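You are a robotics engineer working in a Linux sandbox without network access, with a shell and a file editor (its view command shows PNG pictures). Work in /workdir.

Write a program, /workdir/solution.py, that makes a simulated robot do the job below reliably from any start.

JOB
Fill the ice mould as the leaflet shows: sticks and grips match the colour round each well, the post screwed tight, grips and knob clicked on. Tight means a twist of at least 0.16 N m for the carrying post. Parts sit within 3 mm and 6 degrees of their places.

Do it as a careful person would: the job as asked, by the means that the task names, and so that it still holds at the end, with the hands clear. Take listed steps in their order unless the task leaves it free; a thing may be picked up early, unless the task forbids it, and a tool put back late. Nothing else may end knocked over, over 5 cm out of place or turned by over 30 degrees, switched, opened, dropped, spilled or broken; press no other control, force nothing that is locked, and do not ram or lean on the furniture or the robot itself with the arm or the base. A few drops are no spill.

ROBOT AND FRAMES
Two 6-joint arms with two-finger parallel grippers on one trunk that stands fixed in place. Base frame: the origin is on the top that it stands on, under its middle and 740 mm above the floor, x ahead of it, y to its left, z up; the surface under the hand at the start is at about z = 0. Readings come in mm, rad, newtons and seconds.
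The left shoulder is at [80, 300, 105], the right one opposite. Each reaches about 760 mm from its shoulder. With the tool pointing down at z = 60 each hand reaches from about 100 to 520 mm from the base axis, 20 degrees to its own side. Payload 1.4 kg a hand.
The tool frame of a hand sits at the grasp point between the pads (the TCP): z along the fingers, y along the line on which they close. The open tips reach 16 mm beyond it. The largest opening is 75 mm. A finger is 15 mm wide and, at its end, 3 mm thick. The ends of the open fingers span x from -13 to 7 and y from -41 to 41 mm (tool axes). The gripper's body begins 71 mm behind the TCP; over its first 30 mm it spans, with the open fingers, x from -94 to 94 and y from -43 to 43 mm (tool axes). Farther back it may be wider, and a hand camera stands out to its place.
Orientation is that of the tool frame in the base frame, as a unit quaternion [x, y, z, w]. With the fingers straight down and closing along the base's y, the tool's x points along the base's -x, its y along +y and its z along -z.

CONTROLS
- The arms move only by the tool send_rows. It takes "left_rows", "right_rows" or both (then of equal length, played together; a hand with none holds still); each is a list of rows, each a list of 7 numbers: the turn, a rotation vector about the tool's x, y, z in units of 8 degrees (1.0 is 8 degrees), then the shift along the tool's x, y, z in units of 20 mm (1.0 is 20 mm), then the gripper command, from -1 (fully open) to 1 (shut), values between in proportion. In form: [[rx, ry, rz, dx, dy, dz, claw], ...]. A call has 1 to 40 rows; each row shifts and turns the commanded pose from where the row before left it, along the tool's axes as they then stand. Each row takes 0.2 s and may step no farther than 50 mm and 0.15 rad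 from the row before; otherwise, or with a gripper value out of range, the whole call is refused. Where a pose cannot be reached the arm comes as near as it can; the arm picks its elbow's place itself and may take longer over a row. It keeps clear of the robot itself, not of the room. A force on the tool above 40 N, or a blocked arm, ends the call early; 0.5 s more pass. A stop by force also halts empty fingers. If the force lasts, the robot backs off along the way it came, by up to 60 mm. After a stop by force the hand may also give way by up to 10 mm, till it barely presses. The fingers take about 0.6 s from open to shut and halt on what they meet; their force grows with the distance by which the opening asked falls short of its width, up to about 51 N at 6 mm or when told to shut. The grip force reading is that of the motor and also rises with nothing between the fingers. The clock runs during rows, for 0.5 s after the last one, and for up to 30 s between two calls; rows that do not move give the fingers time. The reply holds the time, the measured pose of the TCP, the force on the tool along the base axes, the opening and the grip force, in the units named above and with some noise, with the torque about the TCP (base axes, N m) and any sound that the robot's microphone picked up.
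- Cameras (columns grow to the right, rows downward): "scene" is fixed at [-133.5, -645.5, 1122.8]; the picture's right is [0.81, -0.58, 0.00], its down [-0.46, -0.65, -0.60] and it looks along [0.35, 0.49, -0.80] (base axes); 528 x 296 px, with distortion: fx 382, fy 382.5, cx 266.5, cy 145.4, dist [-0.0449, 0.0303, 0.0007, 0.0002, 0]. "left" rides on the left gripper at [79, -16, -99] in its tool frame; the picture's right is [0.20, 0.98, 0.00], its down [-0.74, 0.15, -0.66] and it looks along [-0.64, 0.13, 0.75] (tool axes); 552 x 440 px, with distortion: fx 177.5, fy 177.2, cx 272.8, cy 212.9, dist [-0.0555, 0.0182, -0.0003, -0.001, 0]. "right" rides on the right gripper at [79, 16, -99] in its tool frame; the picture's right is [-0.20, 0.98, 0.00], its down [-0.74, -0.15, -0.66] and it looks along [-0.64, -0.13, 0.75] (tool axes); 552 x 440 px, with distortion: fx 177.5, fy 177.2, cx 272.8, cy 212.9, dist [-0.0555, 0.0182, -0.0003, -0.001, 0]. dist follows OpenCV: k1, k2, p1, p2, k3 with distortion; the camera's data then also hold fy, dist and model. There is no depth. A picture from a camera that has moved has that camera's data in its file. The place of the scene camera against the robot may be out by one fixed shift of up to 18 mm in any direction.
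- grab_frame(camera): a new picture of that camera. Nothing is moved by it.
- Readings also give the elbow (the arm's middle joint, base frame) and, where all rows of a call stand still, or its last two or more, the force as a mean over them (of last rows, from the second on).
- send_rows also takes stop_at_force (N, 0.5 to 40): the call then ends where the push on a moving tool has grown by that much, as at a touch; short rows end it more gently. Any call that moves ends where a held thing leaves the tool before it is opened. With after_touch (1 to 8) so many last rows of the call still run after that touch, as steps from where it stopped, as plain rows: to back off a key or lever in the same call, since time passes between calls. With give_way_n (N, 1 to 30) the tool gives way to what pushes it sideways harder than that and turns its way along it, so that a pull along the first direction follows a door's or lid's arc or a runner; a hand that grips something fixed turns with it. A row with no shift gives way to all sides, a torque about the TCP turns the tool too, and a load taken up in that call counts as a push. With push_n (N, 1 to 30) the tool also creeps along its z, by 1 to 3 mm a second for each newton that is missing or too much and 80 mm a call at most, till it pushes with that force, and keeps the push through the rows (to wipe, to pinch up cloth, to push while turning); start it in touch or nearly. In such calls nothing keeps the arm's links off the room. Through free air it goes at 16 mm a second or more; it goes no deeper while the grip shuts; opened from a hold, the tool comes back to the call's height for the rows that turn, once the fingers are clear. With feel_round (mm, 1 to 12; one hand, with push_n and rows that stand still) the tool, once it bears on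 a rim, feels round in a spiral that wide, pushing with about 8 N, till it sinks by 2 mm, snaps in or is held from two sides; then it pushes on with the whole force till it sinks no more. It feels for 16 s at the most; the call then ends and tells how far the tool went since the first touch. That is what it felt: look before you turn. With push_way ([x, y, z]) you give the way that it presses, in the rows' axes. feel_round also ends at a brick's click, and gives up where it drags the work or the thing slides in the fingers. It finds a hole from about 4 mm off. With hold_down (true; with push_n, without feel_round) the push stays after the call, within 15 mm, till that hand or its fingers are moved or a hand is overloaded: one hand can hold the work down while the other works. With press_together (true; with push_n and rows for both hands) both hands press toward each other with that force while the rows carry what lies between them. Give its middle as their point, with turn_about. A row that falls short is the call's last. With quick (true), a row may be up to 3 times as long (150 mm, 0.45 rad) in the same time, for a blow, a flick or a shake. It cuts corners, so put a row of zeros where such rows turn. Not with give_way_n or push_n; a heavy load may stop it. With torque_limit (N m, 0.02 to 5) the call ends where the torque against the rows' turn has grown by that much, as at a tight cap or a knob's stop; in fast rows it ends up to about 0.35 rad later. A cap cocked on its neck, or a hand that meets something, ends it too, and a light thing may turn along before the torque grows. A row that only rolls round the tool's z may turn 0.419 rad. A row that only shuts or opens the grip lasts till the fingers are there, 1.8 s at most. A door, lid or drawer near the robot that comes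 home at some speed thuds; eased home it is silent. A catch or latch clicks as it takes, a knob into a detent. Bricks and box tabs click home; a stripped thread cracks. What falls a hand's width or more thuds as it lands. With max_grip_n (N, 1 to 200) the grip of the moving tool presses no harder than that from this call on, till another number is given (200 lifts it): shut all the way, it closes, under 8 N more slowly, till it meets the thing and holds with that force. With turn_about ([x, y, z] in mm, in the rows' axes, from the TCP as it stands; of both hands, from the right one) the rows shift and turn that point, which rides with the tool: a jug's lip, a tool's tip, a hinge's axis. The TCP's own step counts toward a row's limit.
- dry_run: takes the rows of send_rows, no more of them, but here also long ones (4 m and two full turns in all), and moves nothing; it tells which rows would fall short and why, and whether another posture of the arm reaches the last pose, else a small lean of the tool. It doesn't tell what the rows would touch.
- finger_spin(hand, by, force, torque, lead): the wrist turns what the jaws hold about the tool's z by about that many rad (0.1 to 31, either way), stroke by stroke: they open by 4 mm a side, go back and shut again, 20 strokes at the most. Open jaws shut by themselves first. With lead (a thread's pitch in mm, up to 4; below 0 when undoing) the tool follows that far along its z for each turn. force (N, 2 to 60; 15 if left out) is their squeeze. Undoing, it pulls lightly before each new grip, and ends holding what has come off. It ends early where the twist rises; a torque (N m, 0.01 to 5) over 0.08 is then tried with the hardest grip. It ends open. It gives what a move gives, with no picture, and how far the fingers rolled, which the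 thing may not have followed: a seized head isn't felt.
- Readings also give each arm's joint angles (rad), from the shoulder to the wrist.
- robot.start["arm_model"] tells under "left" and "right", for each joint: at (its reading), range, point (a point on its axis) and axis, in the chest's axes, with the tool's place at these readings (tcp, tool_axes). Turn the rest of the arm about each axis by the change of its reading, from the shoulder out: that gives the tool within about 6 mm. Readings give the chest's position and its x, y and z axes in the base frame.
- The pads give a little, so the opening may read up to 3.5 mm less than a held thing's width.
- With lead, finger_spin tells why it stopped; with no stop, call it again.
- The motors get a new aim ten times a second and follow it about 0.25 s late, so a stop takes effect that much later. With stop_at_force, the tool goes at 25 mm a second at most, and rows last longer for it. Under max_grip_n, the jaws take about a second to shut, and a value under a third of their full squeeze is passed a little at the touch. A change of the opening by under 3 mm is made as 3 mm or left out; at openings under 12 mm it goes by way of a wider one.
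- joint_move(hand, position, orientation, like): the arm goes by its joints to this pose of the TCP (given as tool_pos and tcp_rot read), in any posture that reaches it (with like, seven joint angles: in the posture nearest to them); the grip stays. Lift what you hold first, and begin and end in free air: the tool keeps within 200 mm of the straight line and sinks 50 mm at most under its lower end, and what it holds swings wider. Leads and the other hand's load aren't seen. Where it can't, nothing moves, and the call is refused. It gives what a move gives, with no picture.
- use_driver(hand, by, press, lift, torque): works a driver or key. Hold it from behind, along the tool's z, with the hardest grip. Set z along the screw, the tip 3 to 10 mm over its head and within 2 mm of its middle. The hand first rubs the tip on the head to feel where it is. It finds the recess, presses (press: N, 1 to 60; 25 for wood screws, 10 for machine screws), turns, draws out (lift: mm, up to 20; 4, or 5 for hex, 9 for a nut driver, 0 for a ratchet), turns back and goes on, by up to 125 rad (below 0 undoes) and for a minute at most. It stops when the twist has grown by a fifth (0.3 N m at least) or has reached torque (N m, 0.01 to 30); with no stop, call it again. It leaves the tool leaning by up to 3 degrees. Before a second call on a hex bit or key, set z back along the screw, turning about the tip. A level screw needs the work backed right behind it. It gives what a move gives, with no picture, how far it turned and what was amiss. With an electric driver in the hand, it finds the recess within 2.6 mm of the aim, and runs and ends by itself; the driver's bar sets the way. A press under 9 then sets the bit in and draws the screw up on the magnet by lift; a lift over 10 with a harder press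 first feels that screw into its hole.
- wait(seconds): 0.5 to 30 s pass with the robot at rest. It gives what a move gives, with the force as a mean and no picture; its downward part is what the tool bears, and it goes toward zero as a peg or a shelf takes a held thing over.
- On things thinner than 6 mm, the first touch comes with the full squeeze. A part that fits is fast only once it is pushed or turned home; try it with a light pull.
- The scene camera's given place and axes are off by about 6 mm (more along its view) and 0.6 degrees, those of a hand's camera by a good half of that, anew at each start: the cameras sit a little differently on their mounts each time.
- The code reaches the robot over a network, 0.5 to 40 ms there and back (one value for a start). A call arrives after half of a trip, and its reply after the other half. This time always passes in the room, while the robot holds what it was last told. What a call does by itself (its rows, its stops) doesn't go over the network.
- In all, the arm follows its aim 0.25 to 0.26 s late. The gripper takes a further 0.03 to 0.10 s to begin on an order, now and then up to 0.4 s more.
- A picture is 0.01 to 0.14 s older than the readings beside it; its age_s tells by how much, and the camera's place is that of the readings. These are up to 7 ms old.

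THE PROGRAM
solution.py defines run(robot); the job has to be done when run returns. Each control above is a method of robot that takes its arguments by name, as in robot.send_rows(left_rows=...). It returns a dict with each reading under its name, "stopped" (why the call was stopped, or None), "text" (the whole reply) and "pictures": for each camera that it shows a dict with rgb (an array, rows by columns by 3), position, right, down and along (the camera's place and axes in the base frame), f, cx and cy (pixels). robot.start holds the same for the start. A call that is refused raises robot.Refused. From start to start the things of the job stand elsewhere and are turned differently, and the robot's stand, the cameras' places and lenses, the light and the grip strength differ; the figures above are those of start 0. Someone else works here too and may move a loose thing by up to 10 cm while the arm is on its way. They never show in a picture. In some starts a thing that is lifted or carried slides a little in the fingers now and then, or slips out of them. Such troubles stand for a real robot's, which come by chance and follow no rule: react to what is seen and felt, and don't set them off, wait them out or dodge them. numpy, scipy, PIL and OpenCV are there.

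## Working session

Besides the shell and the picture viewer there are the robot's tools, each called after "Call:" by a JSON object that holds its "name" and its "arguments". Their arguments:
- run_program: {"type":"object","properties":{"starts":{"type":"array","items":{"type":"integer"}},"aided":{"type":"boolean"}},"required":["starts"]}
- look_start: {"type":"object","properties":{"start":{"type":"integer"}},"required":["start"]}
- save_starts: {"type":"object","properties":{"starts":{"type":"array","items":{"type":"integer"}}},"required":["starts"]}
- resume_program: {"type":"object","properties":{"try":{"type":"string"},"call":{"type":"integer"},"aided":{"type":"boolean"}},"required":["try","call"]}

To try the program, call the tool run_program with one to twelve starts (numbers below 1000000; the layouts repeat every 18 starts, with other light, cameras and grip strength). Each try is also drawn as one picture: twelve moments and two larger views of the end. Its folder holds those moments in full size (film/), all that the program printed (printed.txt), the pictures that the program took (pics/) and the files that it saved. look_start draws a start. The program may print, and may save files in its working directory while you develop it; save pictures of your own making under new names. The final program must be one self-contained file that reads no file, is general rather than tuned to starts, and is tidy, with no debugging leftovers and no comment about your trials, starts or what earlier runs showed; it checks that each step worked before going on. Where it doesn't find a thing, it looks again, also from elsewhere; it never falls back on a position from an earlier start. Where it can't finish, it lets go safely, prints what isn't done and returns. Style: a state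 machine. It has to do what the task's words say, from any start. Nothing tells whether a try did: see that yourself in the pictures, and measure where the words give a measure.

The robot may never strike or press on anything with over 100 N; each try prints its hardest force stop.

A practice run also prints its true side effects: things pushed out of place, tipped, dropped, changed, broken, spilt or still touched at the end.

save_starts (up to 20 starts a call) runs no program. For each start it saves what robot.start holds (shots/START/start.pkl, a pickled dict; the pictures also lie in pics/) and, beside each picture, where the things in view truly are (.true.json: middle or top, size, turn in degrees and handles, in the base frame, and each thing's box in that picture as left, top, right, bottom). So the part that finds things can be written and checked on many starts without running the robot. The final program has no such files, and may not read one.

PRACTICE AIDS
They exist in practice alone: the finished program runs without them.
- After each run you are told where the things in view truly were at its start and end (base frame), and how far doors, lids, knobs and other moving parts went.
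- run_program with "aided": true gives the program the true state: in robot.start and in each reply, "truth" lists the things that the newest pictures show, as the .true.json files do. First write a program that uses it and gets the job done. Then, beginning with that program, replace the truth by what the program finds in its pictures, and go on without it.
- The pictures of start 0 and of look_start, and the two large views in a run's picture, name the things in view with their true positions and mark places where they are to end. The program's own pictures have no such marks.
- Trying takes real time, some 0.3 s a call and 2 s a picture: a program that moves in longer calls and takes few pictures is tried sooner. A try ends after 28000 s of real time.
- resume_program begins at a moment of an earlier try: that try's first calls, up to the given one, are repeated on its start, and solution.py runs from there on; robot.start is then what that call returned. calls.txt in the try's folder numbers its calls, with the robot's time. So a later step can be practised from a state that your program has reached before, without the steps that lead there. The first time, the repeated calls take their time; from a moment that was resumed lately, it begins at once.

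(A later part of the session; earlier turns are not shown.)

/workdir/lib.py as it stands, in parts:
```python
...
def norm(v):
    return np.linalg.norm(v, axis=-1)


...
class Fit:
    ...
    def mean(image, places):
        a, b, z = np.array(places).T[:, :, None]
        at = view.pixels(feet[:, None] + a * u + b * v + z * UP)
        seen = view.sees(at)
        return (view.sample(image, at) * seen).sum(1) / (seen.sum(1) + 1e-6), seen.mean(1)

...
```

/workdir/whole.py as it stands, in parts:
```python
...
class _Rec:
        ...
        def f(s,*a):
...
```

Call:
{"name": "run_program", "arguments": {"starts": [135,136,137,138,139,140,141,142,143,144,145,146]}}

```text
start 135: the program ran to its end; ended at 841 s after 711 calls; force stops 0; side effects: none; picture: runs/041_start135/film.png
truly, at the start (base frame, mm): freezer block middle [305.0, -55.0, 22.0], turned -90.0 degrees; mould tube middle [209.0, 288.0, 29.0], turned -94.0 degrees; cucumber stick middle [334.0, 130.0, 34.0], turned -94.0 degrees; mould tube middle [204.0, 213.0, 29.0], turned -94.0 degrees; carrot stick middle [344.0, 279.0, 34.0], turned -94.0 degrees; mould tube middle [200.0, 138.0, 29.0], turned -94.0 degrees; beetroot stick middle [399.0, 201.0, 34.0], turned -94.0 degrees; mould tube middle [269.0, 284.0, 29.0], turned -94.0 degrees; cucumber stick middle [404.0, 276.0, 34.0], turned -94.0 degrees; mould tube middle [264.0, 209.0, 29.0], turned -94.0 degrees; carrot stick middle [394.0, 126.0, 34.0], turned -94.0 degrees; mould tube middle [260.0, 135.0, 29.0], turned -94.0 degrees; beetroot stick middle [339.0, 205.0, 34.0], turned -94.0 degrees; carrying post middle [402.0, -268.0, 61.0], turned -88.0 degrees; carrying knob middle [404.0, -363.0,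 20.0], turned -88.0 degrees; green grip middle [283.0, -321.0, 29.0], turned -88.0 degrees
truly, at the end (base frame, mm): freezer block middle [305.0, -55.0, 22.0], turned -90.0 degrees; mould tube middle [360.0, -88.0, 35.0], turned -145.0 degrees; cucumber stick middle [305.0, -120.0, 44.0], turned -133.0 degrees; mould tube middle [304.0, -119.0, 35.0], turned -155.0 degrees; carrot stick middle [360.0, -86.0, 44.0], turned -148.0 degrees; mould tube middle [249.0, -87.0, 35.0], turned -44.0 degrees; beetroot stick middle [249.0, -87.0, 44.0], turned -139.0 degrees; mould tube middle [360.0, -24.0, 35.0], turned -87.0 degrees; cucumber stick middle [306.0, 9.0, 44.0], turned -139.0 degrees; mould tube middle [305.0, 9.0, 35.0], turned -175.0 degrees; carrot stick middle [249.0, -24.0, 44.0], turned -125.0 degrees; mould tube middle [249.0, -22.0, 35.0], turned -101.0 degrees; beetroot stick middle [361.0, -24.0, 44.0], turned -129.0 degrees; carrying post middle [305.0, -55.0, 85.0], turned -39.0 degrees; carrying knob middle [305.0, -55.0, 144.0], turned -34.0 degrees; green grip middle [304.0, -119.0, 76.0], turned -47.0 degrees
The mould is filled.

start 136: the program ran to its end; ended at 838 s after 680 calls; force stops 0; side effects: none; picture: runs/041_start136/film.png
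truly, at the start (base frame, mm): freezer block middle [301.0, 11.0, 22.0], turned -97.0 degrees; mould tube middle [212.0, 335.0, 29.0], turned -90.0 degrees; cucumber stick middle [347.0, 185.0, 34.0], turned -90.0 degrees; mould tube middle [212.0, 260.0, 29.0], turned -90.0 degrees; carrot stick middle [347.0, 335.0, 34.0], turned -90.0 degrees; mould tube middle [212.0, 185.0, 29.0], turned -90.0 degrees; beetroot stick middle [407.0, 260.0, 34.0], turned -90.0 degrees; mould tube middle [272.0, 335.0, 29.0], turned -90.0 degrees; cucumber stick middle [407.0, 335.0, 34.0], turned -90.0 degrees; mould tube middle [272.0, 260.0, 29.0], turned -90.0 degrees; carrot stick middle [407.0, 185.0, 34.0], turned -90.0 degrees; mould tube middle [272.0, 185.0, 29.0], turned -90.0 degrees; beetroot stick middle [347.0, 260.0, 34.0], turned -90.0 degrees; carrying post middle [389.0, -223.0, 61.0], turned -83.0 degrees; carrying knob middle [400.0, -318.0, 20.0], turned -83.0 degrees; green grip middle [276.0, -287.0, 29.0], turned -83.0 degrees
truly, at the end (base frame, mm): freezer block middle [301.0, 11.0, 22.0], turned -97.0 degrees; mould tube middle [353.0, -28.0, 35.0], turned 166.0 degrees; cucumber stick middle [293.0, -54.0, 44.0], turned -148.0 degrees; mould tube middle [293.0, -53.0, 35.0], turned 180.0 degrees; carrot stick middle [353.0, -29.0, 44.0], turned -156.0 degrees; mould tube middle [360.0, 35.0, 35.0], turned -69.0 degrees; beetroot stick middle [243.0, -14.0, 44.0], turned -144.0 degrees; mould tube middle [242.0, -14.0, 35.0], turned -95.0 degrees; cucumber stick middle [310.0, 74.0, 44.0], turned -139.0 degrees; mould tube middle [309.0, 74.0, 35.0], turned -178.0 degrees; carrot stick middle [251.0, 48.0, 44.0], turned -124.0 degrees; mould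 tube middle [250.0, 49.0, 35.0], turned -101.0 degrees; beetroot stick middle [360.0, 35.0, 44.0], turned -145.0 degrees; carrying post middle [301.0, 11.0, 85.0], turned -49.0 degrees; carrying knob middle [301.0, 11.0, 144.0], turned -26.0 degrees; green grip middle [293.0, -53.0, 76.0], turned -38.0 degrees
PICK: the purple grip isn't where it was
The mould is filled.

start 137: the program ran to its end; ended at 864 s after 671 calls; force stops 0; side effects: none; picture: runs/041_start137/film.png
truly, at the start (base frame, mm): freezer block middle [313.0, -59.0, 22.0], turned -84.0 degrees; mould tube middle [212.0, 285.0, 29.0], turned -90.0 degrees; cucumber stick middle [347.0, 135.0, 34.0], turned -90.0 degrees; mould tube middle [212.0, 210.0, 29.0], turned -90.0 degrees; carrot stick middle [347.0, 285.0, 34.0], turned -90.0 degrees; mould tube middle [212.0, 135.0, 29.0], turned -90.0 degrees; beetroot stick middle [407.0, 210.0, 34.0], turned -90.0 degrees; mould tube middle [272.0, 285.0, 29.0], turned -90.0 degrees; cucumber stick middle [407.0, 285.0, 34.0], turned -90.0 degrees; mould tube middle [272.0, 210.0, 29.0], turned -90.0 degrees; carrot stick middle [407.0, 135.0, 34.0], turned -90.0 degrees; mould tube middle [272.0, 135.0, 29.0], turned -90.0 degrees; beetroot stick middle [347.0, 210.0, 34.0], turned -90.0 degrees; carrying post middle [391.0, -266.0, 61.0], turned -89.0 degrees; carrying knob middle [393.0, -361.0, 20.0], turned -89.0 degrees; green grip middle [272.0, -318.0, 29.0], turned -89.0 degrees
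truly, at the end (base frame, mm): freezer block middle [313.0, -59.0, 22.0], turned -84.0 degrees; mould tube middle [320.0, -123.0, 35.0], turned -178.0 degrees; cucumber stick middle [319.0, -125.0, 44.0], turned -124.0 degrees; mould tube middle [371.0, -85.0, 35.0], turned -123.0 degrees; carrot stick middle [373.0, -87.0, 44.0], turned -141.0 degrees; mould tube middle [364.0, -21.0, 35.0], turned -150.0 degrees; beetroot stick middle [363.0, -22.0, 44.0], turned -120.0 degrees; mould tube middle [261.0, -97.0, 35.0], turned -95.0 degrees; cucumber stick middle [305.0, 5.0, 44.0], turned -139.0 degrees; mould tube middle [254.0, -34.0, 35.0], turned -91.0 degrees; carrot stick middle [255.0, -35.0, 44.0], turned -123.0 degrees; mould tube middle [306.0, 4.0, 35.0], turned -125.0 degrees; beetroot stick middle [261.0, -97.0, 44.0], turned -135.0 degrees; carrying post middle [313.0, -59.0, 85.0], turned -60.0 degrees; carrying knob middle [313.0, -59.0, 144.0], turned -33.0 degrees; green grip middle [320.0, -123.0, 76.0], turned -35.0 degrees
The mould is filled.

start 138: the program ran to its end; ended at 906 s after 721 calls; force stops 0; side effects: none; picture: runs/041_start138/film.png
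truly, at the start (base frame, mm): freezer block middle [293.0, 8.0, 22.0], turned -86.0 degrees; mould tube middle [214.0, 358.0, 29.0], turned -93.0 degrees; cucumber stick middle [342.0, 201.0, 34.0], turned -93.0 degrees; mould tube middle [211.0, 283.0, 29.0], turned -93.0 degrees; carrot stick middle [349.0, 351.0, 34.0], turned -93.0 degrees; mould tube middle [207.0, 208.0, 29.0], turned -93.0 degrees; beetroot stick middle [405.0, 273.0, 34.0], turned -93.0 degrees; mould tube middle [274.0, 355.0, 29.0], turned -93.0 degrees; cucumber stick middle [409.0, 348.0, 34.0], turned -93.0 degrees; mould tube middle [271.0, 280.0, 29.0], turned -93.0 degrees; carrot stick middle [402.0, 199.0, 34.0], turned -93.0 degrees; mould tube middle [267.0, 205.0, 29.0], turned -93.0 degrees; beetroot stick middle [346.0, 276.0, 34.0], turned -93.0 degrees; carrying post middle [403.0, -225.0, 61.0], turned -90.0 degrees; carrying knob middle [403.0, -320.0, 20.0], turned -90.0 degrees; green grip middle [283.0, -275.0, 29.0], turned -90.0 degrees
truly, at the end (base frame, mm): freezer block middle [293.0, 8.0, 22.0], turned -86.0 degrees; mould tube middle [297.0, -55.0, 35.0], turned 148.0 degrees; cucumber stick middle [299.0, -56.0, 44.0], turned -131.0 degrees; mould tube middle [350.0, -20.0, 35.0], turned -124.0 degrees; carrot stick middle [351.0, -21.0, 44.0], turned -158.0 degrees; mould tube middle [345.0, 44.0, 35.0], turned -77.0 degrees; beetroot stick middle [241.0, -28.0, 44.0], turned -87.0 degrees; mould tube middle [288.0, 72.0, 35.0], turned -49.0 degrees; cucumber stick middle [287.0, 72.0, 44.0], turned 148.0 degrees; mould tube middle [240.0, -27.0, 35.0], turned 144.0 degrees; carrot stick middle [235.0, 36.0, 44.0], turned -167.0 degrees; mould tube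 middle [235.0, 36.0, 35.0], turned 129.0 degrees; beetroot stick middle [345.0, 44.0, 44.0], turned -137.0 degrees; carrying post middle [293.0, 8.0, 85.0], turned 64.0 degrees; carrying knob middle [293.0, 8.0, 144.0], turned -33.0 degrees; green grip middle [297.0, -55.0, 76.0], turned -49.0 degrees
PICK: the right arm was held up: stopped in row 5 (right hand): the held thing left the tool; the commanded pose is now the measured one
The mould is filled.

start 139: the program ran to its end; ended at 864 s after 719 calls; force stops 0; side effects: none; picture: runs/041_start139/film.png
truly, at the start (base frame, mm): freezer block middle [295.0, -44.0, 22.0], turned -95.0 degrees; mould tube middle [212.0, 285.0, 29.0], turned -90.0 degrees; cucumber stick middle [347.0, 135.0, 34.0], turned -90.0 degrees; carrot stick middle [347.0, 285.0, 34.0], turned -90.0 degrees; mould tube middle [212.0, 135.0, 29.0], turned -90.0 degrees; beetroot stick middle [407.0, 210.0, 34.0], turned -90.0 degrees; mould tube middle [272.0, 285.0, 29.0], turned -90.0 degrees; cucumber stick middle [407.0, 285.0, 34.0], turned -90.0 degrees; mould tube middle [272.0, 210.0, 29.0], turned -90.0 degrees; carrot stick middle [407.0, 135.0, 34.0], turned -90.0 degrees; beetroot stick middle [347.0, 210.0, 34.0], turned -90.0 degrees; carrying post middle [400.0, -259.0, 61.0], turned -95.0 degrees; carrying knob middle [391.0, -354.0, 20.0], turned -95.0 degrees; green grip middle [276.0, -297.0, 29.0], turned -95.0 degrees; orange grip middle [209.0, -366.0, 29.0], turned -95.0 degrees; purple grip middle [224.0, -217.0, 29.0], turned -95.0 degrees
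truly, at the end (base frame, mm): freezer block middle [371.0, -37.0, 22.0], turned -94.0 degrees; mould tube middle [366.0, -101.0, 35.0], turned -128.0 degrees; cucumber stick middle [367.0, -101.0, 44.0], turned -72.0 degrees; mould tube middle [428.0, -9.0, 35.0], turned 169.0 degrees; mould tube middle [424.0, -73.0, 35.0], turned 173.0 degrees; beetroot stick middle [313.0, -66.0, 44.0], turned -129.0 degrees; mould tube middle [313.0, -66.0, 35.0], turned -88.0 degrees; cucumber stick middle [374.0, 27.0, 44.0], turned -128.0 degrees; mould tube middle [374.0, 26.0, 35.0], turned -154.0 degrees; carrot stick middle [318.0, -3.0, 44.0], turned -102.0 degrees; mould tube middle [317.0, -2.0, 35.0], turned -96.0 degrees; beetroot stick middle [428.0, -9.0, 44.0], turned -134.0 degrees; carrying post middle [371.0, -37.0, 85.0], turned -60.0 degrees; carrying knob middle [371.0, -37.0, 144.0], turned -45.0 degrees; green grip middle [367.0, -101.0, 76.0], turned -62.0 degrees; orange grip middle [424.0, -73.0, 76.0], turned -7.0 degrees
ALIGN: the tube has slid in the fingers
The mould is filled.

start 140: the program ran to its end; ended at 799 s after 626 calls; force stops 0; side effects: none; picture: runs/041_start140/film.png
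truly, at the start (base frame, mm): freezer block middle [369.0, -148.0, 22.0], turned -91.0 degrees; mould tube middle [262.0, 185.0, 29.0], turned -90.0 degrees; cucumber stick middle [397.0, 35.0, 34.0], turned -90.0 degrees; mould tube middle [262.0, 110.0, 29.0], turned -90.0 degrees; carrot stick middle [397.0, 185.0, 34.0], turned -90.0 degrees; mould tube middle [262.0, 35.0, 29.0], turned -90.0 degrees; beetroot stick middle [457.0, 110.0, 34.0], turned -90.0 degrees; mould tube middle [322.0, 185.0, 29.0], turned -90.0 degrees; cucumber stick middle [457.0, 185.0, 34.0], turned -90.0 degrees; mould tube middle [322.0, 110.0, 29.0], turned -90.0 degrees; carrot stick middle [457.0, 35.0, 34.0], turned -90.0 degrees; mould tube middle [322.0, 35.0, 29.0], turned -90.0 degrees; beetroot stick middle [397.0, 110.0, 34.0], turned -90.0 degrees; carrying post middle [429.0, -398.0, 61.0], turned -97.0 degrees; carrying knob middle [417.0, -492.0, 20.0], turned -97.0 degrees; green grip middle [303.0, -433.0, 29.0], turned -97.0 degrees
truly, at the end (base frame, mm): freezer block middle [369.0, -148.0, 22.0], turned -91.0 degrees; mould tube middle [425.0, -117.0, 35.0], turned -147.0 degrees; cucumber stick middle [368.0, -212.0, 44.0], turned -116.0 degrees; mould tube middle [312.0, -179.0, 35.0], turned -70.0 degrees; carrot stick middle [313.0, -116.0, 44.0], turned -130.0 degrees; mould tube middle [423.0, -181.0, 35.0], turned 177.0 degrees; beetroot stick middle [312.0, -179.0, 44.0], turned -125.0 degrees; mould tube middle [370.0, -84.0, 35.0], turned -154.0 degrees; cucumber stick middle [369.0, -84.0, 44.0], turned -125.0 degrees; mould tube middle [314.0, -116.0, 35.0], turned -94.0 degrees; carrot stick middle [423.0, -181.0, 44.0], turned -66.0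 degrees; mould tube middle [367.0, -212.0, 35.0], turned -41.0 degrees; beetroot stick middle [426.0, -118.0, 44.0], turned -103.0 degrees; carrying post middle [369.0, -148.0, 85.0], turned -61.0 degrees; carrying knob middle [369.0, -148.0, 144.0], turned -44.0 degrees; green grip middle [367.0, -212.0, 76.0], turned -54.0 degrees
The mould is filled.

start 141: the program ran to its end; ended at 852 s after 681 calls; force stops 0; side effects: none; picture: runs/041_start141/film.png
truly, at the start (base frame, mm): freezer block middle [313.0, 45.0, 22.0], turned -83.0 degrees; mould tube middle [212.0, 385.0, 29.0], turned -90.0 degrees; cucumber stick middle [347.0, 235.0, 34.0], turned -90.0 degrees; mould tube middle [212.0, 310.0, 29.0], turned -90.0 degrees; carrot stick middle [347.0, 385.0, 34.0], turned -90.0 degrees; mould tube middle [212.0, 235.0, 29.0], turned -90.0 degrees; beetroot stick middle [407.0, 310.0, 34.0], turned -90.0 degrees; mould tube middle [272.0, 385.0, 29.0], turned -90.0 degrees; cucumber stick middle [407.0, 385.0, 34.0], turned -90.0 degrees; mould tube middle [272.0, 310.0, 29.0], turned -90.0 degrees; carrot stick middle [407.0, 235.0, 34.0], turned -90.0 degrees; mould tube middle [272.0, 235.0, 29.0], turned -90.0 degrees; beetroot stick middle [347.0, 310.0, 34.0], turned -90.0 degrees; carrying post middle [389.0, -186.0, 61.0], turned -87.0 degrees; carrying knob middle [394.0, -281.0, 20.0], turned -87.0 degrees; green grip middle [272.0, -243.0, 29.0], turned -87.0 degrees
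truly, at the end (base frame, mm): freezer block middle [313.0, 45.0, 22.0], turned -83.0 degrees; mould tube middle [363.0, 83.0, 35.0], turned 72.0 degrees; cucumber stick middle [321.0, -18.0, 44.0], turned -143.0 degrees; mould tube middle [371.0, 20.0, 35.0], turned -141.0 degrees; carrot stick middle [372.0, 21.0, 44.0], turned -121.0 degrees; mould tube middle [320.0, -18.0, 35.0], turned -157.0 degrees; beetroot stick middle [263.0, 4.0, 44.0], turned -151.0 degrees; mould tube middle [253.0, 69.0, 35.0], turned -152.0 degrees; cucumber stick middle [304.0, 107.0, 44.0], turned -143.0 degrees; mould tube middle [261.0, 6.0, 35.0], turned -88.0 degrees; carrot stick middle [253.0, 68.0, 44.0], turned -130.0 degrees; mould tube middle [304.0, 108.0, 35.0], turned -166.0 degrees; beetroot stick middle [363.0, 82.0, 44.0], turned -135.0 degrees; carrying post middle [313.0, 45.0, 85.0], turned -51.0 degrees; carrying knob middle [313.0, 45.0, 144.0], turned -34.0 degrees; green grip middle [320.0, -18.0, 76.0], turned -40.0 degrees
The mould is filled.

start 142: the program ran to its end; ended at 895 s after 710 calls; force stops 0; side effects: none; picture: runs/041_start142/film.png
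truly, at the start (base frame, mm): freezer block middle [384.0, 1.0, 22.0], turned -102.0 degrees; mould tube middle [265.0, 357.0, 29.0], turned -94.0 degrees; cucumber stick middle [389.0, 199.0, 34.0], turned -94.0 degrees; mould tube middle [260.0, 283.0, 29.0], turned -94.0 degrees; carrot stick middle [399.0, 349.0, 34.0], turned -94.0 degrees; mould tube middle [255.0, 208.0, 29.0], turned -94.0 degrees; beetroot stick middle [454.0, 270.0, 34.0], turned -94.0 degrees; mould tube middle [324.0, 354.0, 29.0], turned -94.0 degrees; cucumber stick middle [459.0, 345.0, 34.0], turned -94.0 degrees; mould tube middle [320.0, 279.0, 29.0], turned -94.0 degrees; carrot stick middle [449.0, 195.0, 34.0], turned -94.0 degrees; mould tube middle [315.0, 204.0, 29.0], turned -94.0 degrees; beetroot stick middle [394.0, 274.0, 34.0], turned -94.0 degrees; carrying post middle [454.0, -214.0, 61.0], turned -89.0 degrees; carrying knob middle [455.0, -309.0, 20.0], turned -89.0 degrees; green grip middle [335.0, -265.0, 29.0], turned -89.0 degrees
truly, at the end (base frame, mm): freezer block middle [384.0, 1.0, 22.0], turned -102.0 degrees; mould tube middle [371.0, -62.0, 35.0], turned 169.0 degrees; cucumber stick middle [371.0, -63.0, 44.0], turned -99.0 degrees; mould tube middle [432.0, -42.0, 35.0], turned -129.0 degrees; mould tube middle [445.0, 21.0, 35.0], turned -75.0 degrees; beetroot stick middle [323.0, -19.0, 44.0], turned -140.0 degrees; mould tube middle [336.0, 43.0, 35.0], turned -152.0 degrees; cucumber stick middle [397.0, 63.0, 44.0], turned -132.0 degrees; mould tube middle [397.0, 63.0, 35.0], turned 167.0 degrees; carrot stick middle [338.0, 43.0, 44.0], turned -121.0 degrees; mould tube middle [323.0, -19.0, 35.0], turned -53.0 degrees; beetroot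 stick middle [445.0, 21.0, 44.0], turned -151.0 degrees; carrying post middle [384.0, 1.0, 85.0], turned -57.0 degrees; carrying knob middle [384.0, 1.0, 144.0], turned -46.0 degrees; green grip middle [371.0, -62.0, 76.0], turned -60.0 degrees; orange grip middle [432.0, -42.0, 76.0], turned -46.0 degrees
The mould is filled.

start 143: the program ran to its end; ended at 898 s after 683 calls; force stops 0; side effects: none; picture: runs/041_start143/film.png
truly, at the start (base frame, mm): freezer block middle [344.0, 3.0, 22.0], turned -82.0 degrees; mould tube middle [273.0, 362.0, 29.0], turned -98.0 degrees; cucumber stick middle [385.0, 194.0, 34.0], turned -98.0 degrees; mould tube middle [262.0, 288.0, 29.0], turned -98.0 degrees; carrot stick middle [407.0, 342.0, 34.0], turned -98.0 degrees; mould tube middle [251.0, 213.0, 29.0], turned -98.0 degrees; beetroot stick middle [455.0, 259.0, 34.0], turned -98.0 degrees; mould tube middle [332.0, 353.0, 29.0], turned -98.0 degrees; cucumber stick middle [466.0, 333.0, 34.0], turned -98.0 degrees; mould tube middle [321.0, 279.0, 29.0], turned -98.0 degrees; carrot stick middle [444.0, 185.0, 34.0], turned -98.0 degrees; mould tube middle [311.0, 205.0, 29.0], turned -98.0 degrees; beetroot stick middle [396.0, 268.0, 34.0], turned -98.0 degrees; carrying post middle [408.0, -208.0, 61.0], turned -84.0 degrees; carrying knob middle [418.0, -302.0, 20.0], turned -84.0 degrees; green grip middle [294.0, -270.0, 29.0], turned -84.0 degrees
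truly, at the end (base frame, mm): freezer block middle [344.0, 3.0, 22.0], turned -82.0 degrees; mould tube middle [395.0, 42.0, 35.0], turned -102.0 degrees; cucumber stick middle [354.0, -61.0, 44.0], turned -142.0 degrees; mould tube middle [403.0, -21.0, 35.0], turned -138.0 degrees; carrot stick middle [404.0, -21.0, 44.0], turned -156.0 degrees; mould tube middle [353.0, -60.0, 35.0], turned -138.0 degrees; beetroot stick middle [294.0, -37.0, 44.0], turned -143.0 degrees; mould tube middle [285.0, 27.0, 35.0], turned -131.0 degrees; cucumber stick middle [336.0, 67.0, 44.0], turned -143.0 degrees; mould tube middle [294.0, -36.0, 35.0], turned -60.0 degrees; carrot stick middle [286.0, 27.0, 44.0], turned -134.0 degrees; mould tube middle [335.0, 67.0, 35.0], turned -163.0 degrees; beetroot stick middle [396.0, 42.0, 44.0], turned -140.0 degrees; carrying post middle [344.0, 3.0, 85.0], turned -45.0 degrees; carrying knob middle [344.0, 3.0, 144.0], turned -37.0 degrees; green grip middle [353.0, -60.0, 76.0], turned -63.0 degrees
PICK: the green grip isn't where it was
The mould is filled.

start 144: the program ran to its end; ended at 809 s after 651 calls; force stops 0; side effects: none; picture: runs/041_start144/film.png
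truly, at the start (base frame, mm): freezer block middle [353.0, -12.0, 22.0], turned -84.0 degrees; mould tube middle [262.0, 335.0, 29.0], turned -90.0 degrees; cucumber stick middle [397.0, 185.0, 34.0], turned -90.0 degrees; mould tube middle [262.0, 260.0, 29.0], turned -90.0 degrees; carrot stick middle [397.0, 335.0, 34.0], turned -90.0 degrees; mould tube middle [262.0, 185.0, 29.0], turned -90.0 degrees; beetroot stick middle [457.0, 260.0, 34.0], turned -90.0 degrees; mould tube middle [322.0, 335.0, 29.0], turned -90.0 degrees; cucumber stick middle [457.0, 335.0, 34.0], turned -90.0 degrees; mould tube middle [322.0, 260.0, 29.0], turned -90.0 degrees; carrot stick middle [457.0, 185.0, 34.0], turned -90.0 degrees; mould tube middle [322.0, 185.0, 29.0], turned -90.0 degrees; beetroot stick middle [397.0, 260.0, 34.0], turned -90.0 degrees; carrying post middle [444.0, -209.0, 61.0], turned -90.0 degrees; carrying knob middle [443.0, -304.0, 20.0], turned -90.0 degrees; green grip middle [323.0, -258.0, 29.0], turned -90.0 degrees
truly, at the end (base frame, mm): freezer block middle [353.0, -12.0, 22.0], turned -84.0 degrees; mould tube middle [411.0, -38.0, 35.0], turned -152.0 degrees; cucumber stick middle [359.0, -76.0, 44.0], turned -129.0 degrees; mould tube middle [360.0, -76.0, 35.0], turned -133.0 degrees; carrot stick middle [411.0, -38.0, 44.0], turned -148.0 degrees; mould tube middle [405.0, 26.0, 35.0], turned -46.0 degrees; beetroot stick middle [302.0, -50.0, 44.0], turned -72.0 degrees; mould tube middle [302.0, -50.0, 35.0], turned -73.0 degrees; cucumber stick middle [347.0, 51.0, 44.0], turned 158.0 degrees; mould tube middle [346.0, 52.0, 35.0], turned -153.0 degrees; carrot stick middle [295.0, 13.0, 44.0], turned -89.0 degrees; mould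 tube middle [294.0, 14.0, 35.0], turned -94.0 degrees; beetroot stick middle [406.0, 27.0, 44.0], turned -126.0 degrees; carrying post middle [353.0, -12.0, 85.0], turned -48.0 degrees; carrying knob middle [353.0, -12.0, 144.0], turned -44.0 degrees; green grip middle [360.0, -76.0, 76.0], turned -60.0 degrees
PICK: the tube isn't where it was
The mould is filled.

start 145: the program ran to its end; ended at 839 s after 1005 calls; force stops 0; side effects: none; picture: runs/041_start145/film.png
truly, at the start (base frame, mm): freezer block middle [288.0, -51.0, 22.0], turned -96.0 degrees; mould tube middle [162.0, 285.0, 29.0], turned -90.0 degrees; cucumber stick middle [297.0, 135.0, 34.0], turned -90.0 degrees; mould tube middle [162.0, 210.0, 29.0], turned -90.0 degrees; carrot stick middle [297.0, 285.0, 34.0], turned -90.0 degrees; mould tube middle [162.0, 135.0, 29.0], turned -90.0 degrees; beetroot stick middle [357.0, 210.0, 34.0], turned -90.0 degrees; mould tube middle [222.0, 285.0, 29.0], turned -90.0 degrees; cucumber stick middle [357.0, 285.0, 34.0], turned -90.0 degrees; mould tube middle [222.0, 210.0, 29.0], turned -90.0 degrees; carrot stick middle [357.0, 135.0, 34.0], turned -90.0 degrees; mould tube middle [222.0, 135.0, 29.0], turned -90.0 degrees; beetroot stick middle [297.0, 210.0, 34.0], turned -90.0 degrees; carrying post middle [351.0, -287.0, 61.0], turned -93.0 degrees; carrying knob middle [346.0, -382.0, 20.0], turned -93.0 degrees; green grip middle [228.0, -331.0, 29.0], turned -93.0 degrees
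truly, at the end (base frame, mm): freezer block middle [288.0, -51.0, 22.0], turned -96.0 degrees; mould tube middle [346.0, -24.0, 35.0], turned -117.0 degrees; cucumber stick middle [281.0, -114.0, 44.0], turned -135.0 degrees; mould tube middle [339.0, -88.0, 35.0], turned -99.0 degrees; mould tube middle [229.0, -77.0, 35.0], turned -45.0 degrees; beetroot stick middle [230.0, -78.0, 44.0], turned -137.0 degrees; mould tube middle [294.0, 13.0, 35.0], turned 174.0 degrees; cucumber stick middle [295.0, 13.0, 44.0], turned -131.0 degrees; mould tube middle [281.0, -114.0, 35.0], turned -153.0 degrees; carrot stick middle [235.0, -14.0, 44.0], turned -115.0 degrees; mould tube middle [235.0, -13.0, 35.0], turned -79.0 degrees; beetroot stick middle [346.0, -24.0, 44.0], turned -134.0 degrees; carrying post middle [288.0, -51.0, 85.0], turned -39.0 degrees; carrying knob middle [288.0, -51.0, 144.0], turned -32.0 degrees; green grip middle [281.0, -114.0, 76.0], turned -38.0 degrees; orange grip middle [339.0, -88.0, 76.0], turned 2.0 degrees
PICK: the tube isn't where it was
The mould is filled.

start 146: the program ran to its end; ended at 937 s after 852 calls; force stops 0; side effects: none; picture: runs/041_start146/film.png
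truly, at the start (base frame, mm): freezer block middle [255.0, -143.0, 22.0], turned -86.0 degrees; mould tube middle [162.0, 185.0, 29.0], turned -90.0 degrees; cucumber stick middle [297.0, 35.0, 34.0], turned -90.0 degrees; mould tube middle [162.0, 110.0, 29.0], turned -90.0 degrees; carrot stick middle [297.0, 185.0, 34.0], turned -90.0 degrees; mould tube middle [162.0, 35.0, 29.0], turned -90.0 degrees; beetroot stick middle [357.0, 110.0, 34.0], turned -90.0 degrees; mould tube middle [222.0, 185.0, 29.0], turned -90.0 degrees; cucumber stick middle [357.0, 185.0, 34.0], turned -90.0 degrees; mould tube middle [222.0, 110.0, 29.0], turned -90.0 degrees; carrot stick middle [357.0, 35.0, 34.0], turned -90.0 degrees; mould tube middle [222.0, 35.0, 29.0], turned -90.0 degrees; beetroot stick middle [297.0, 110.0, 34.0], turned -90.0 degrees; carrying post middle [345.0, -384.0, 61.0], turned -92.0 degrees; carrying knob middle [342.0, -479.0, 20.0], turned -92.0 degrees; green grip middle [224.0, -430.0, 29.0], turned -92.0 degrees
truly, at the end (base frame, mm): freezer block middle [255.0, -143.0, 22.0], turned -86.0 degrees; mould tube middle [202.0, -179.0, 35.0], turned -123.0 degrees; cucumber stick middle [251.0, -80.0, 44.0], turned -103.0 degrees; mould tube middle [198.0, -116.0, 35.0], turned -69.0 degrees; carrot stick middle [314.0, -171.0, 44.0], turned -169.0 degrees; mould tube middle [260.0, -207.0, 35.0], turned -76.0 degrees; beetroot stick middle [307.0, -109.0, 44.0], turned -133.0 degrees; mould tube middle [308.0, -107.0, 35.0], turned 167.0 degrees; cucumber stick middle [260.0, -209.0, 44.0], turned -122.0 degrees; mould tube middle [250.0, -80.0, 35.0], turned -127.0 degrees; carrot stick middle [197.0, -119.0, 44.0], turned -102.0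 degrees; mould tube middle [313.0, -171.0, 35.0], turned 166.0 degrees; beetroot stick middle [202.0, -181.0, 44.0], turned -109.0 degrees; carrying post middle [255.0, -143.0, 85.0], turned -23.0 degrees; carrying knob middle [255.0, -143.0, 144.0], turned -20.0 degrees; green grip middle [260.0, -207.0, 76.0], turned -14.0 degrees
The mould is filled.
```

```bash
cd /workdir && ls runs/041_start146 runs/041_start146/film | head -40; ls runs/041_start146/pics | wc -l; ls runs/041_start146/pics | tail -3; tail -3 runs/041_start146/calls.txt | cut -c1-200
```

```text
runs/041_start146:
calls.txt
film
film.png
pics
printed.txt
solution.py

runs/041_start146/film:
00_0s.png
01_44s.png
02_87s.png
03_108s.png
04_156s.png
05_230s.png
06_324s.png
07_443s.png
08_608s.png
09_713s.png
10_839s.png
11_937s.png
488
895_right.png
901_right.json
901_right.png
850 932.1 s send_rows
851 932.8 s joint_move
852 936.7 s send_rows
```

View /workdir/runs/041_start146/film.png

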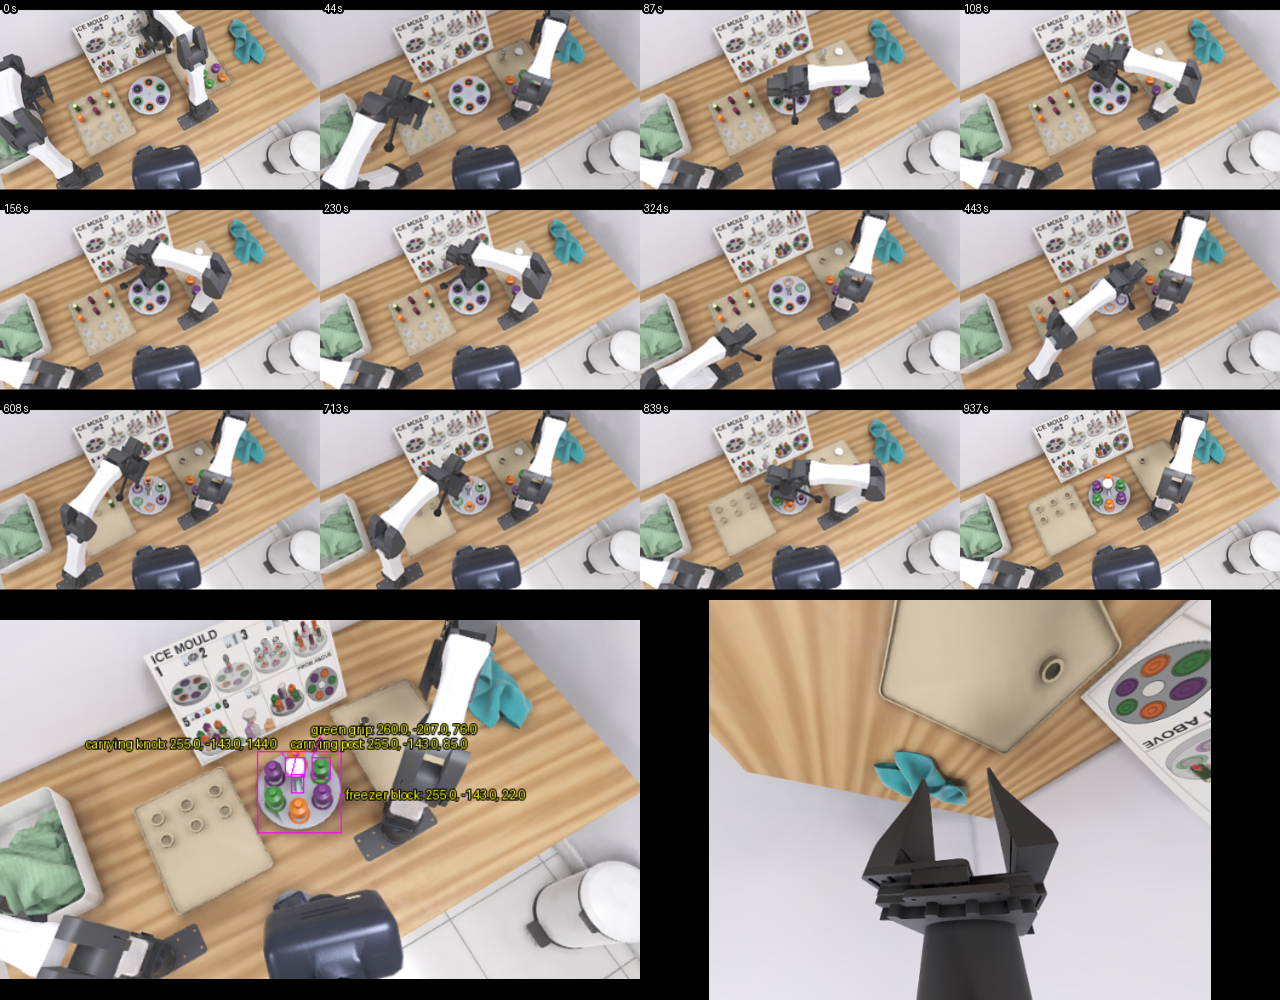

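```bash
cd /workdir && cat > q_041.py <<'E'
import numpy as np
D={
135:((305,-55,-90),[(360,-88),(304,-119),(249,-87),(360,-24),(305,9),(249,-22)],[(305,-120),(360,-86),(249,-87),(306,9),(249,-24),(361,-24)]),
136:((301,11,-97),[(353,-28),(293,-53),(360,35),(242,-14),(309,74),(250,49)],[(293,-54),(353,-29),(243,-14),(310,74),(251,48),(360,35)]),
137:((313,-59,-84),[(320,-123),(371,-85),(364,-21),(261,-97),(254,-34),(306,4)],[(319,-125),(373,-87),(363,-22),(305,5),(255,-35),(261,-97)]),
138:((293,8,-86),[(297,-55),(350,-20),(345,44),(288,72),(240,-27),(235,36)],[(299,-56),(351,-21),(241,-28),(287,72),(235,36),(345,44)]),
139:((371,-37,-94),[(366,-101),(428,-9),(424,-73),(313,-66),(374,26),(317,-2)],[(367,-101),(313,-66),(374,27),(318,-3),(428,-9)]),
140:((369,-148,-91),[(425,-117),(312,-179),(423,-181),(370,-84),(314,-116),(367,-212)],[(368,-212),(313,-116),(312,-179),(369,-84),(423,-181),(426,-118)]),
141:((313,45,-83),[(363,83),(371,20),(320,-18),(253,69),(261,6),(304,108)],[(321,-18),(372,21),(263,4),(304,107),(253,68),(363,82)]),
142:((384,1,-102),[(371,-62),(432,-42),(445,21),(336,43),(397,63),(323,-19)],[(371,-63),(323,-19),(397,63),(338,43),(445,21)]),
143:((344,3,-82),[(395,42),(403,-21),(353,-60),(285,27),(294,-36),(335,67)],[(354,-61),(404,-21),(294,-37),(336,67),(286,27),(396,42)]),
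144:((353,-12,-84),[(411,-38),(360,-76),(405,26),(302,-50),(346,52),(294,14)],[(359,-76),(411,-38),(302,-50),(347,51),(295,13),(406,27)]),
145:((288,-51,-96),[(346,-24),(339,-88),(229,-77),(294,13),(281,-114),(235,-13)],[(281,-114),(230,-78),(295,13),(235,-14),(346,-24)]),
146:((255,-143,-86),[(202,-179),(198,-116),(260,-207),(308,-107),(250,-80),(313,-171)],[(251,-80),(314,-171),(307,-109),(260,-209),(197,-119),(202,-181)]),
}
def fit(b,U):
    U=np.array(U,float);c=U.mean(0);a=np.arctan2(*(U-c).T[::-1]);t0=np.radians(b[2]+120)
    k=np.round((a-t0)/(np.pi/3));t=np.clip((a-k*np.pi/3).mean(),t0-.0087,t0+.0087);c=np.clip(c,np.array(b[:2])-.5,np.array(b[:2])+.5)
    A=t+np.arange(6)*np.pi/3;return c+64*np.c_[np.cos(A),np.sin(A)]
for s,(b,U,S) in D.items():
    W=fit(b,U);f=lambda P:np.array([np.linalg.norm(W-p,axis=1).min() for p in P]).round(1)
    print(s,'tubes',f(U),'sticks',f(S))
E
python3 q_041.py
```

```text
135 tubes [0.5 0.2 0.4 0.4 0.2 0.8] sticks [1.3 1.7 0.4 1.  1.4 0.9]
136 tubes [0.8 0.2 0.4 0.4 0.1 0.2] sticks [1.  1.2 0.9 0.9 1.4 0.4]
137 tubes [0.2 0.3 0.4 0.3 0.3 0.5] sticks [2.2 2.6 1.3 0.9 1.6 0.3]
138 tubes [0.5 0.3 0.6 0.2 0.7 0.3] sticks [2.  1.6 1.6 1.  0.3 0.6]
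139 tubes [0.6 0.2 0.2 0.2 0.6 0.2] sticks [0.6 0.2 0.8 1.2 0.2]
140 tubes [0.5 0.5 0.4 0.3 1.  0.3] sticks [0.8 1.2 0.5 0.8 0.4 1.6]
141 tubes [0.6 0.5 1.  0.6 0.6 0.5] sticks [0.9 1.2 2.4 1.2 1.5 1.5]
142 tubes [0.  0.2 0.3 0.3 0.3 0.5] sticks [1.  0.5 0.3 1.8 0.3]
143 tubes [0.6 0.5 0.2 0.3 0.4 0.6] sticks [1.3 0.6 0.9 0.7 1.2 1.4]
144 tubes [0.6 0.4 0.4 0.6 0.4 0.5] sticks [1.  0.6 0.6 1.1 1.  1.8]
145 tubes [0.3 0.4 0.3 0.2 0.2 0.6] sticks [0.2 1.5 1.1 1.1 0.3]
146 tubes [0.6 0.6 0.2 0.2 0.6 0.1] sticks [0.9 1.1 2.1 1.9 3.4 1.6]
```

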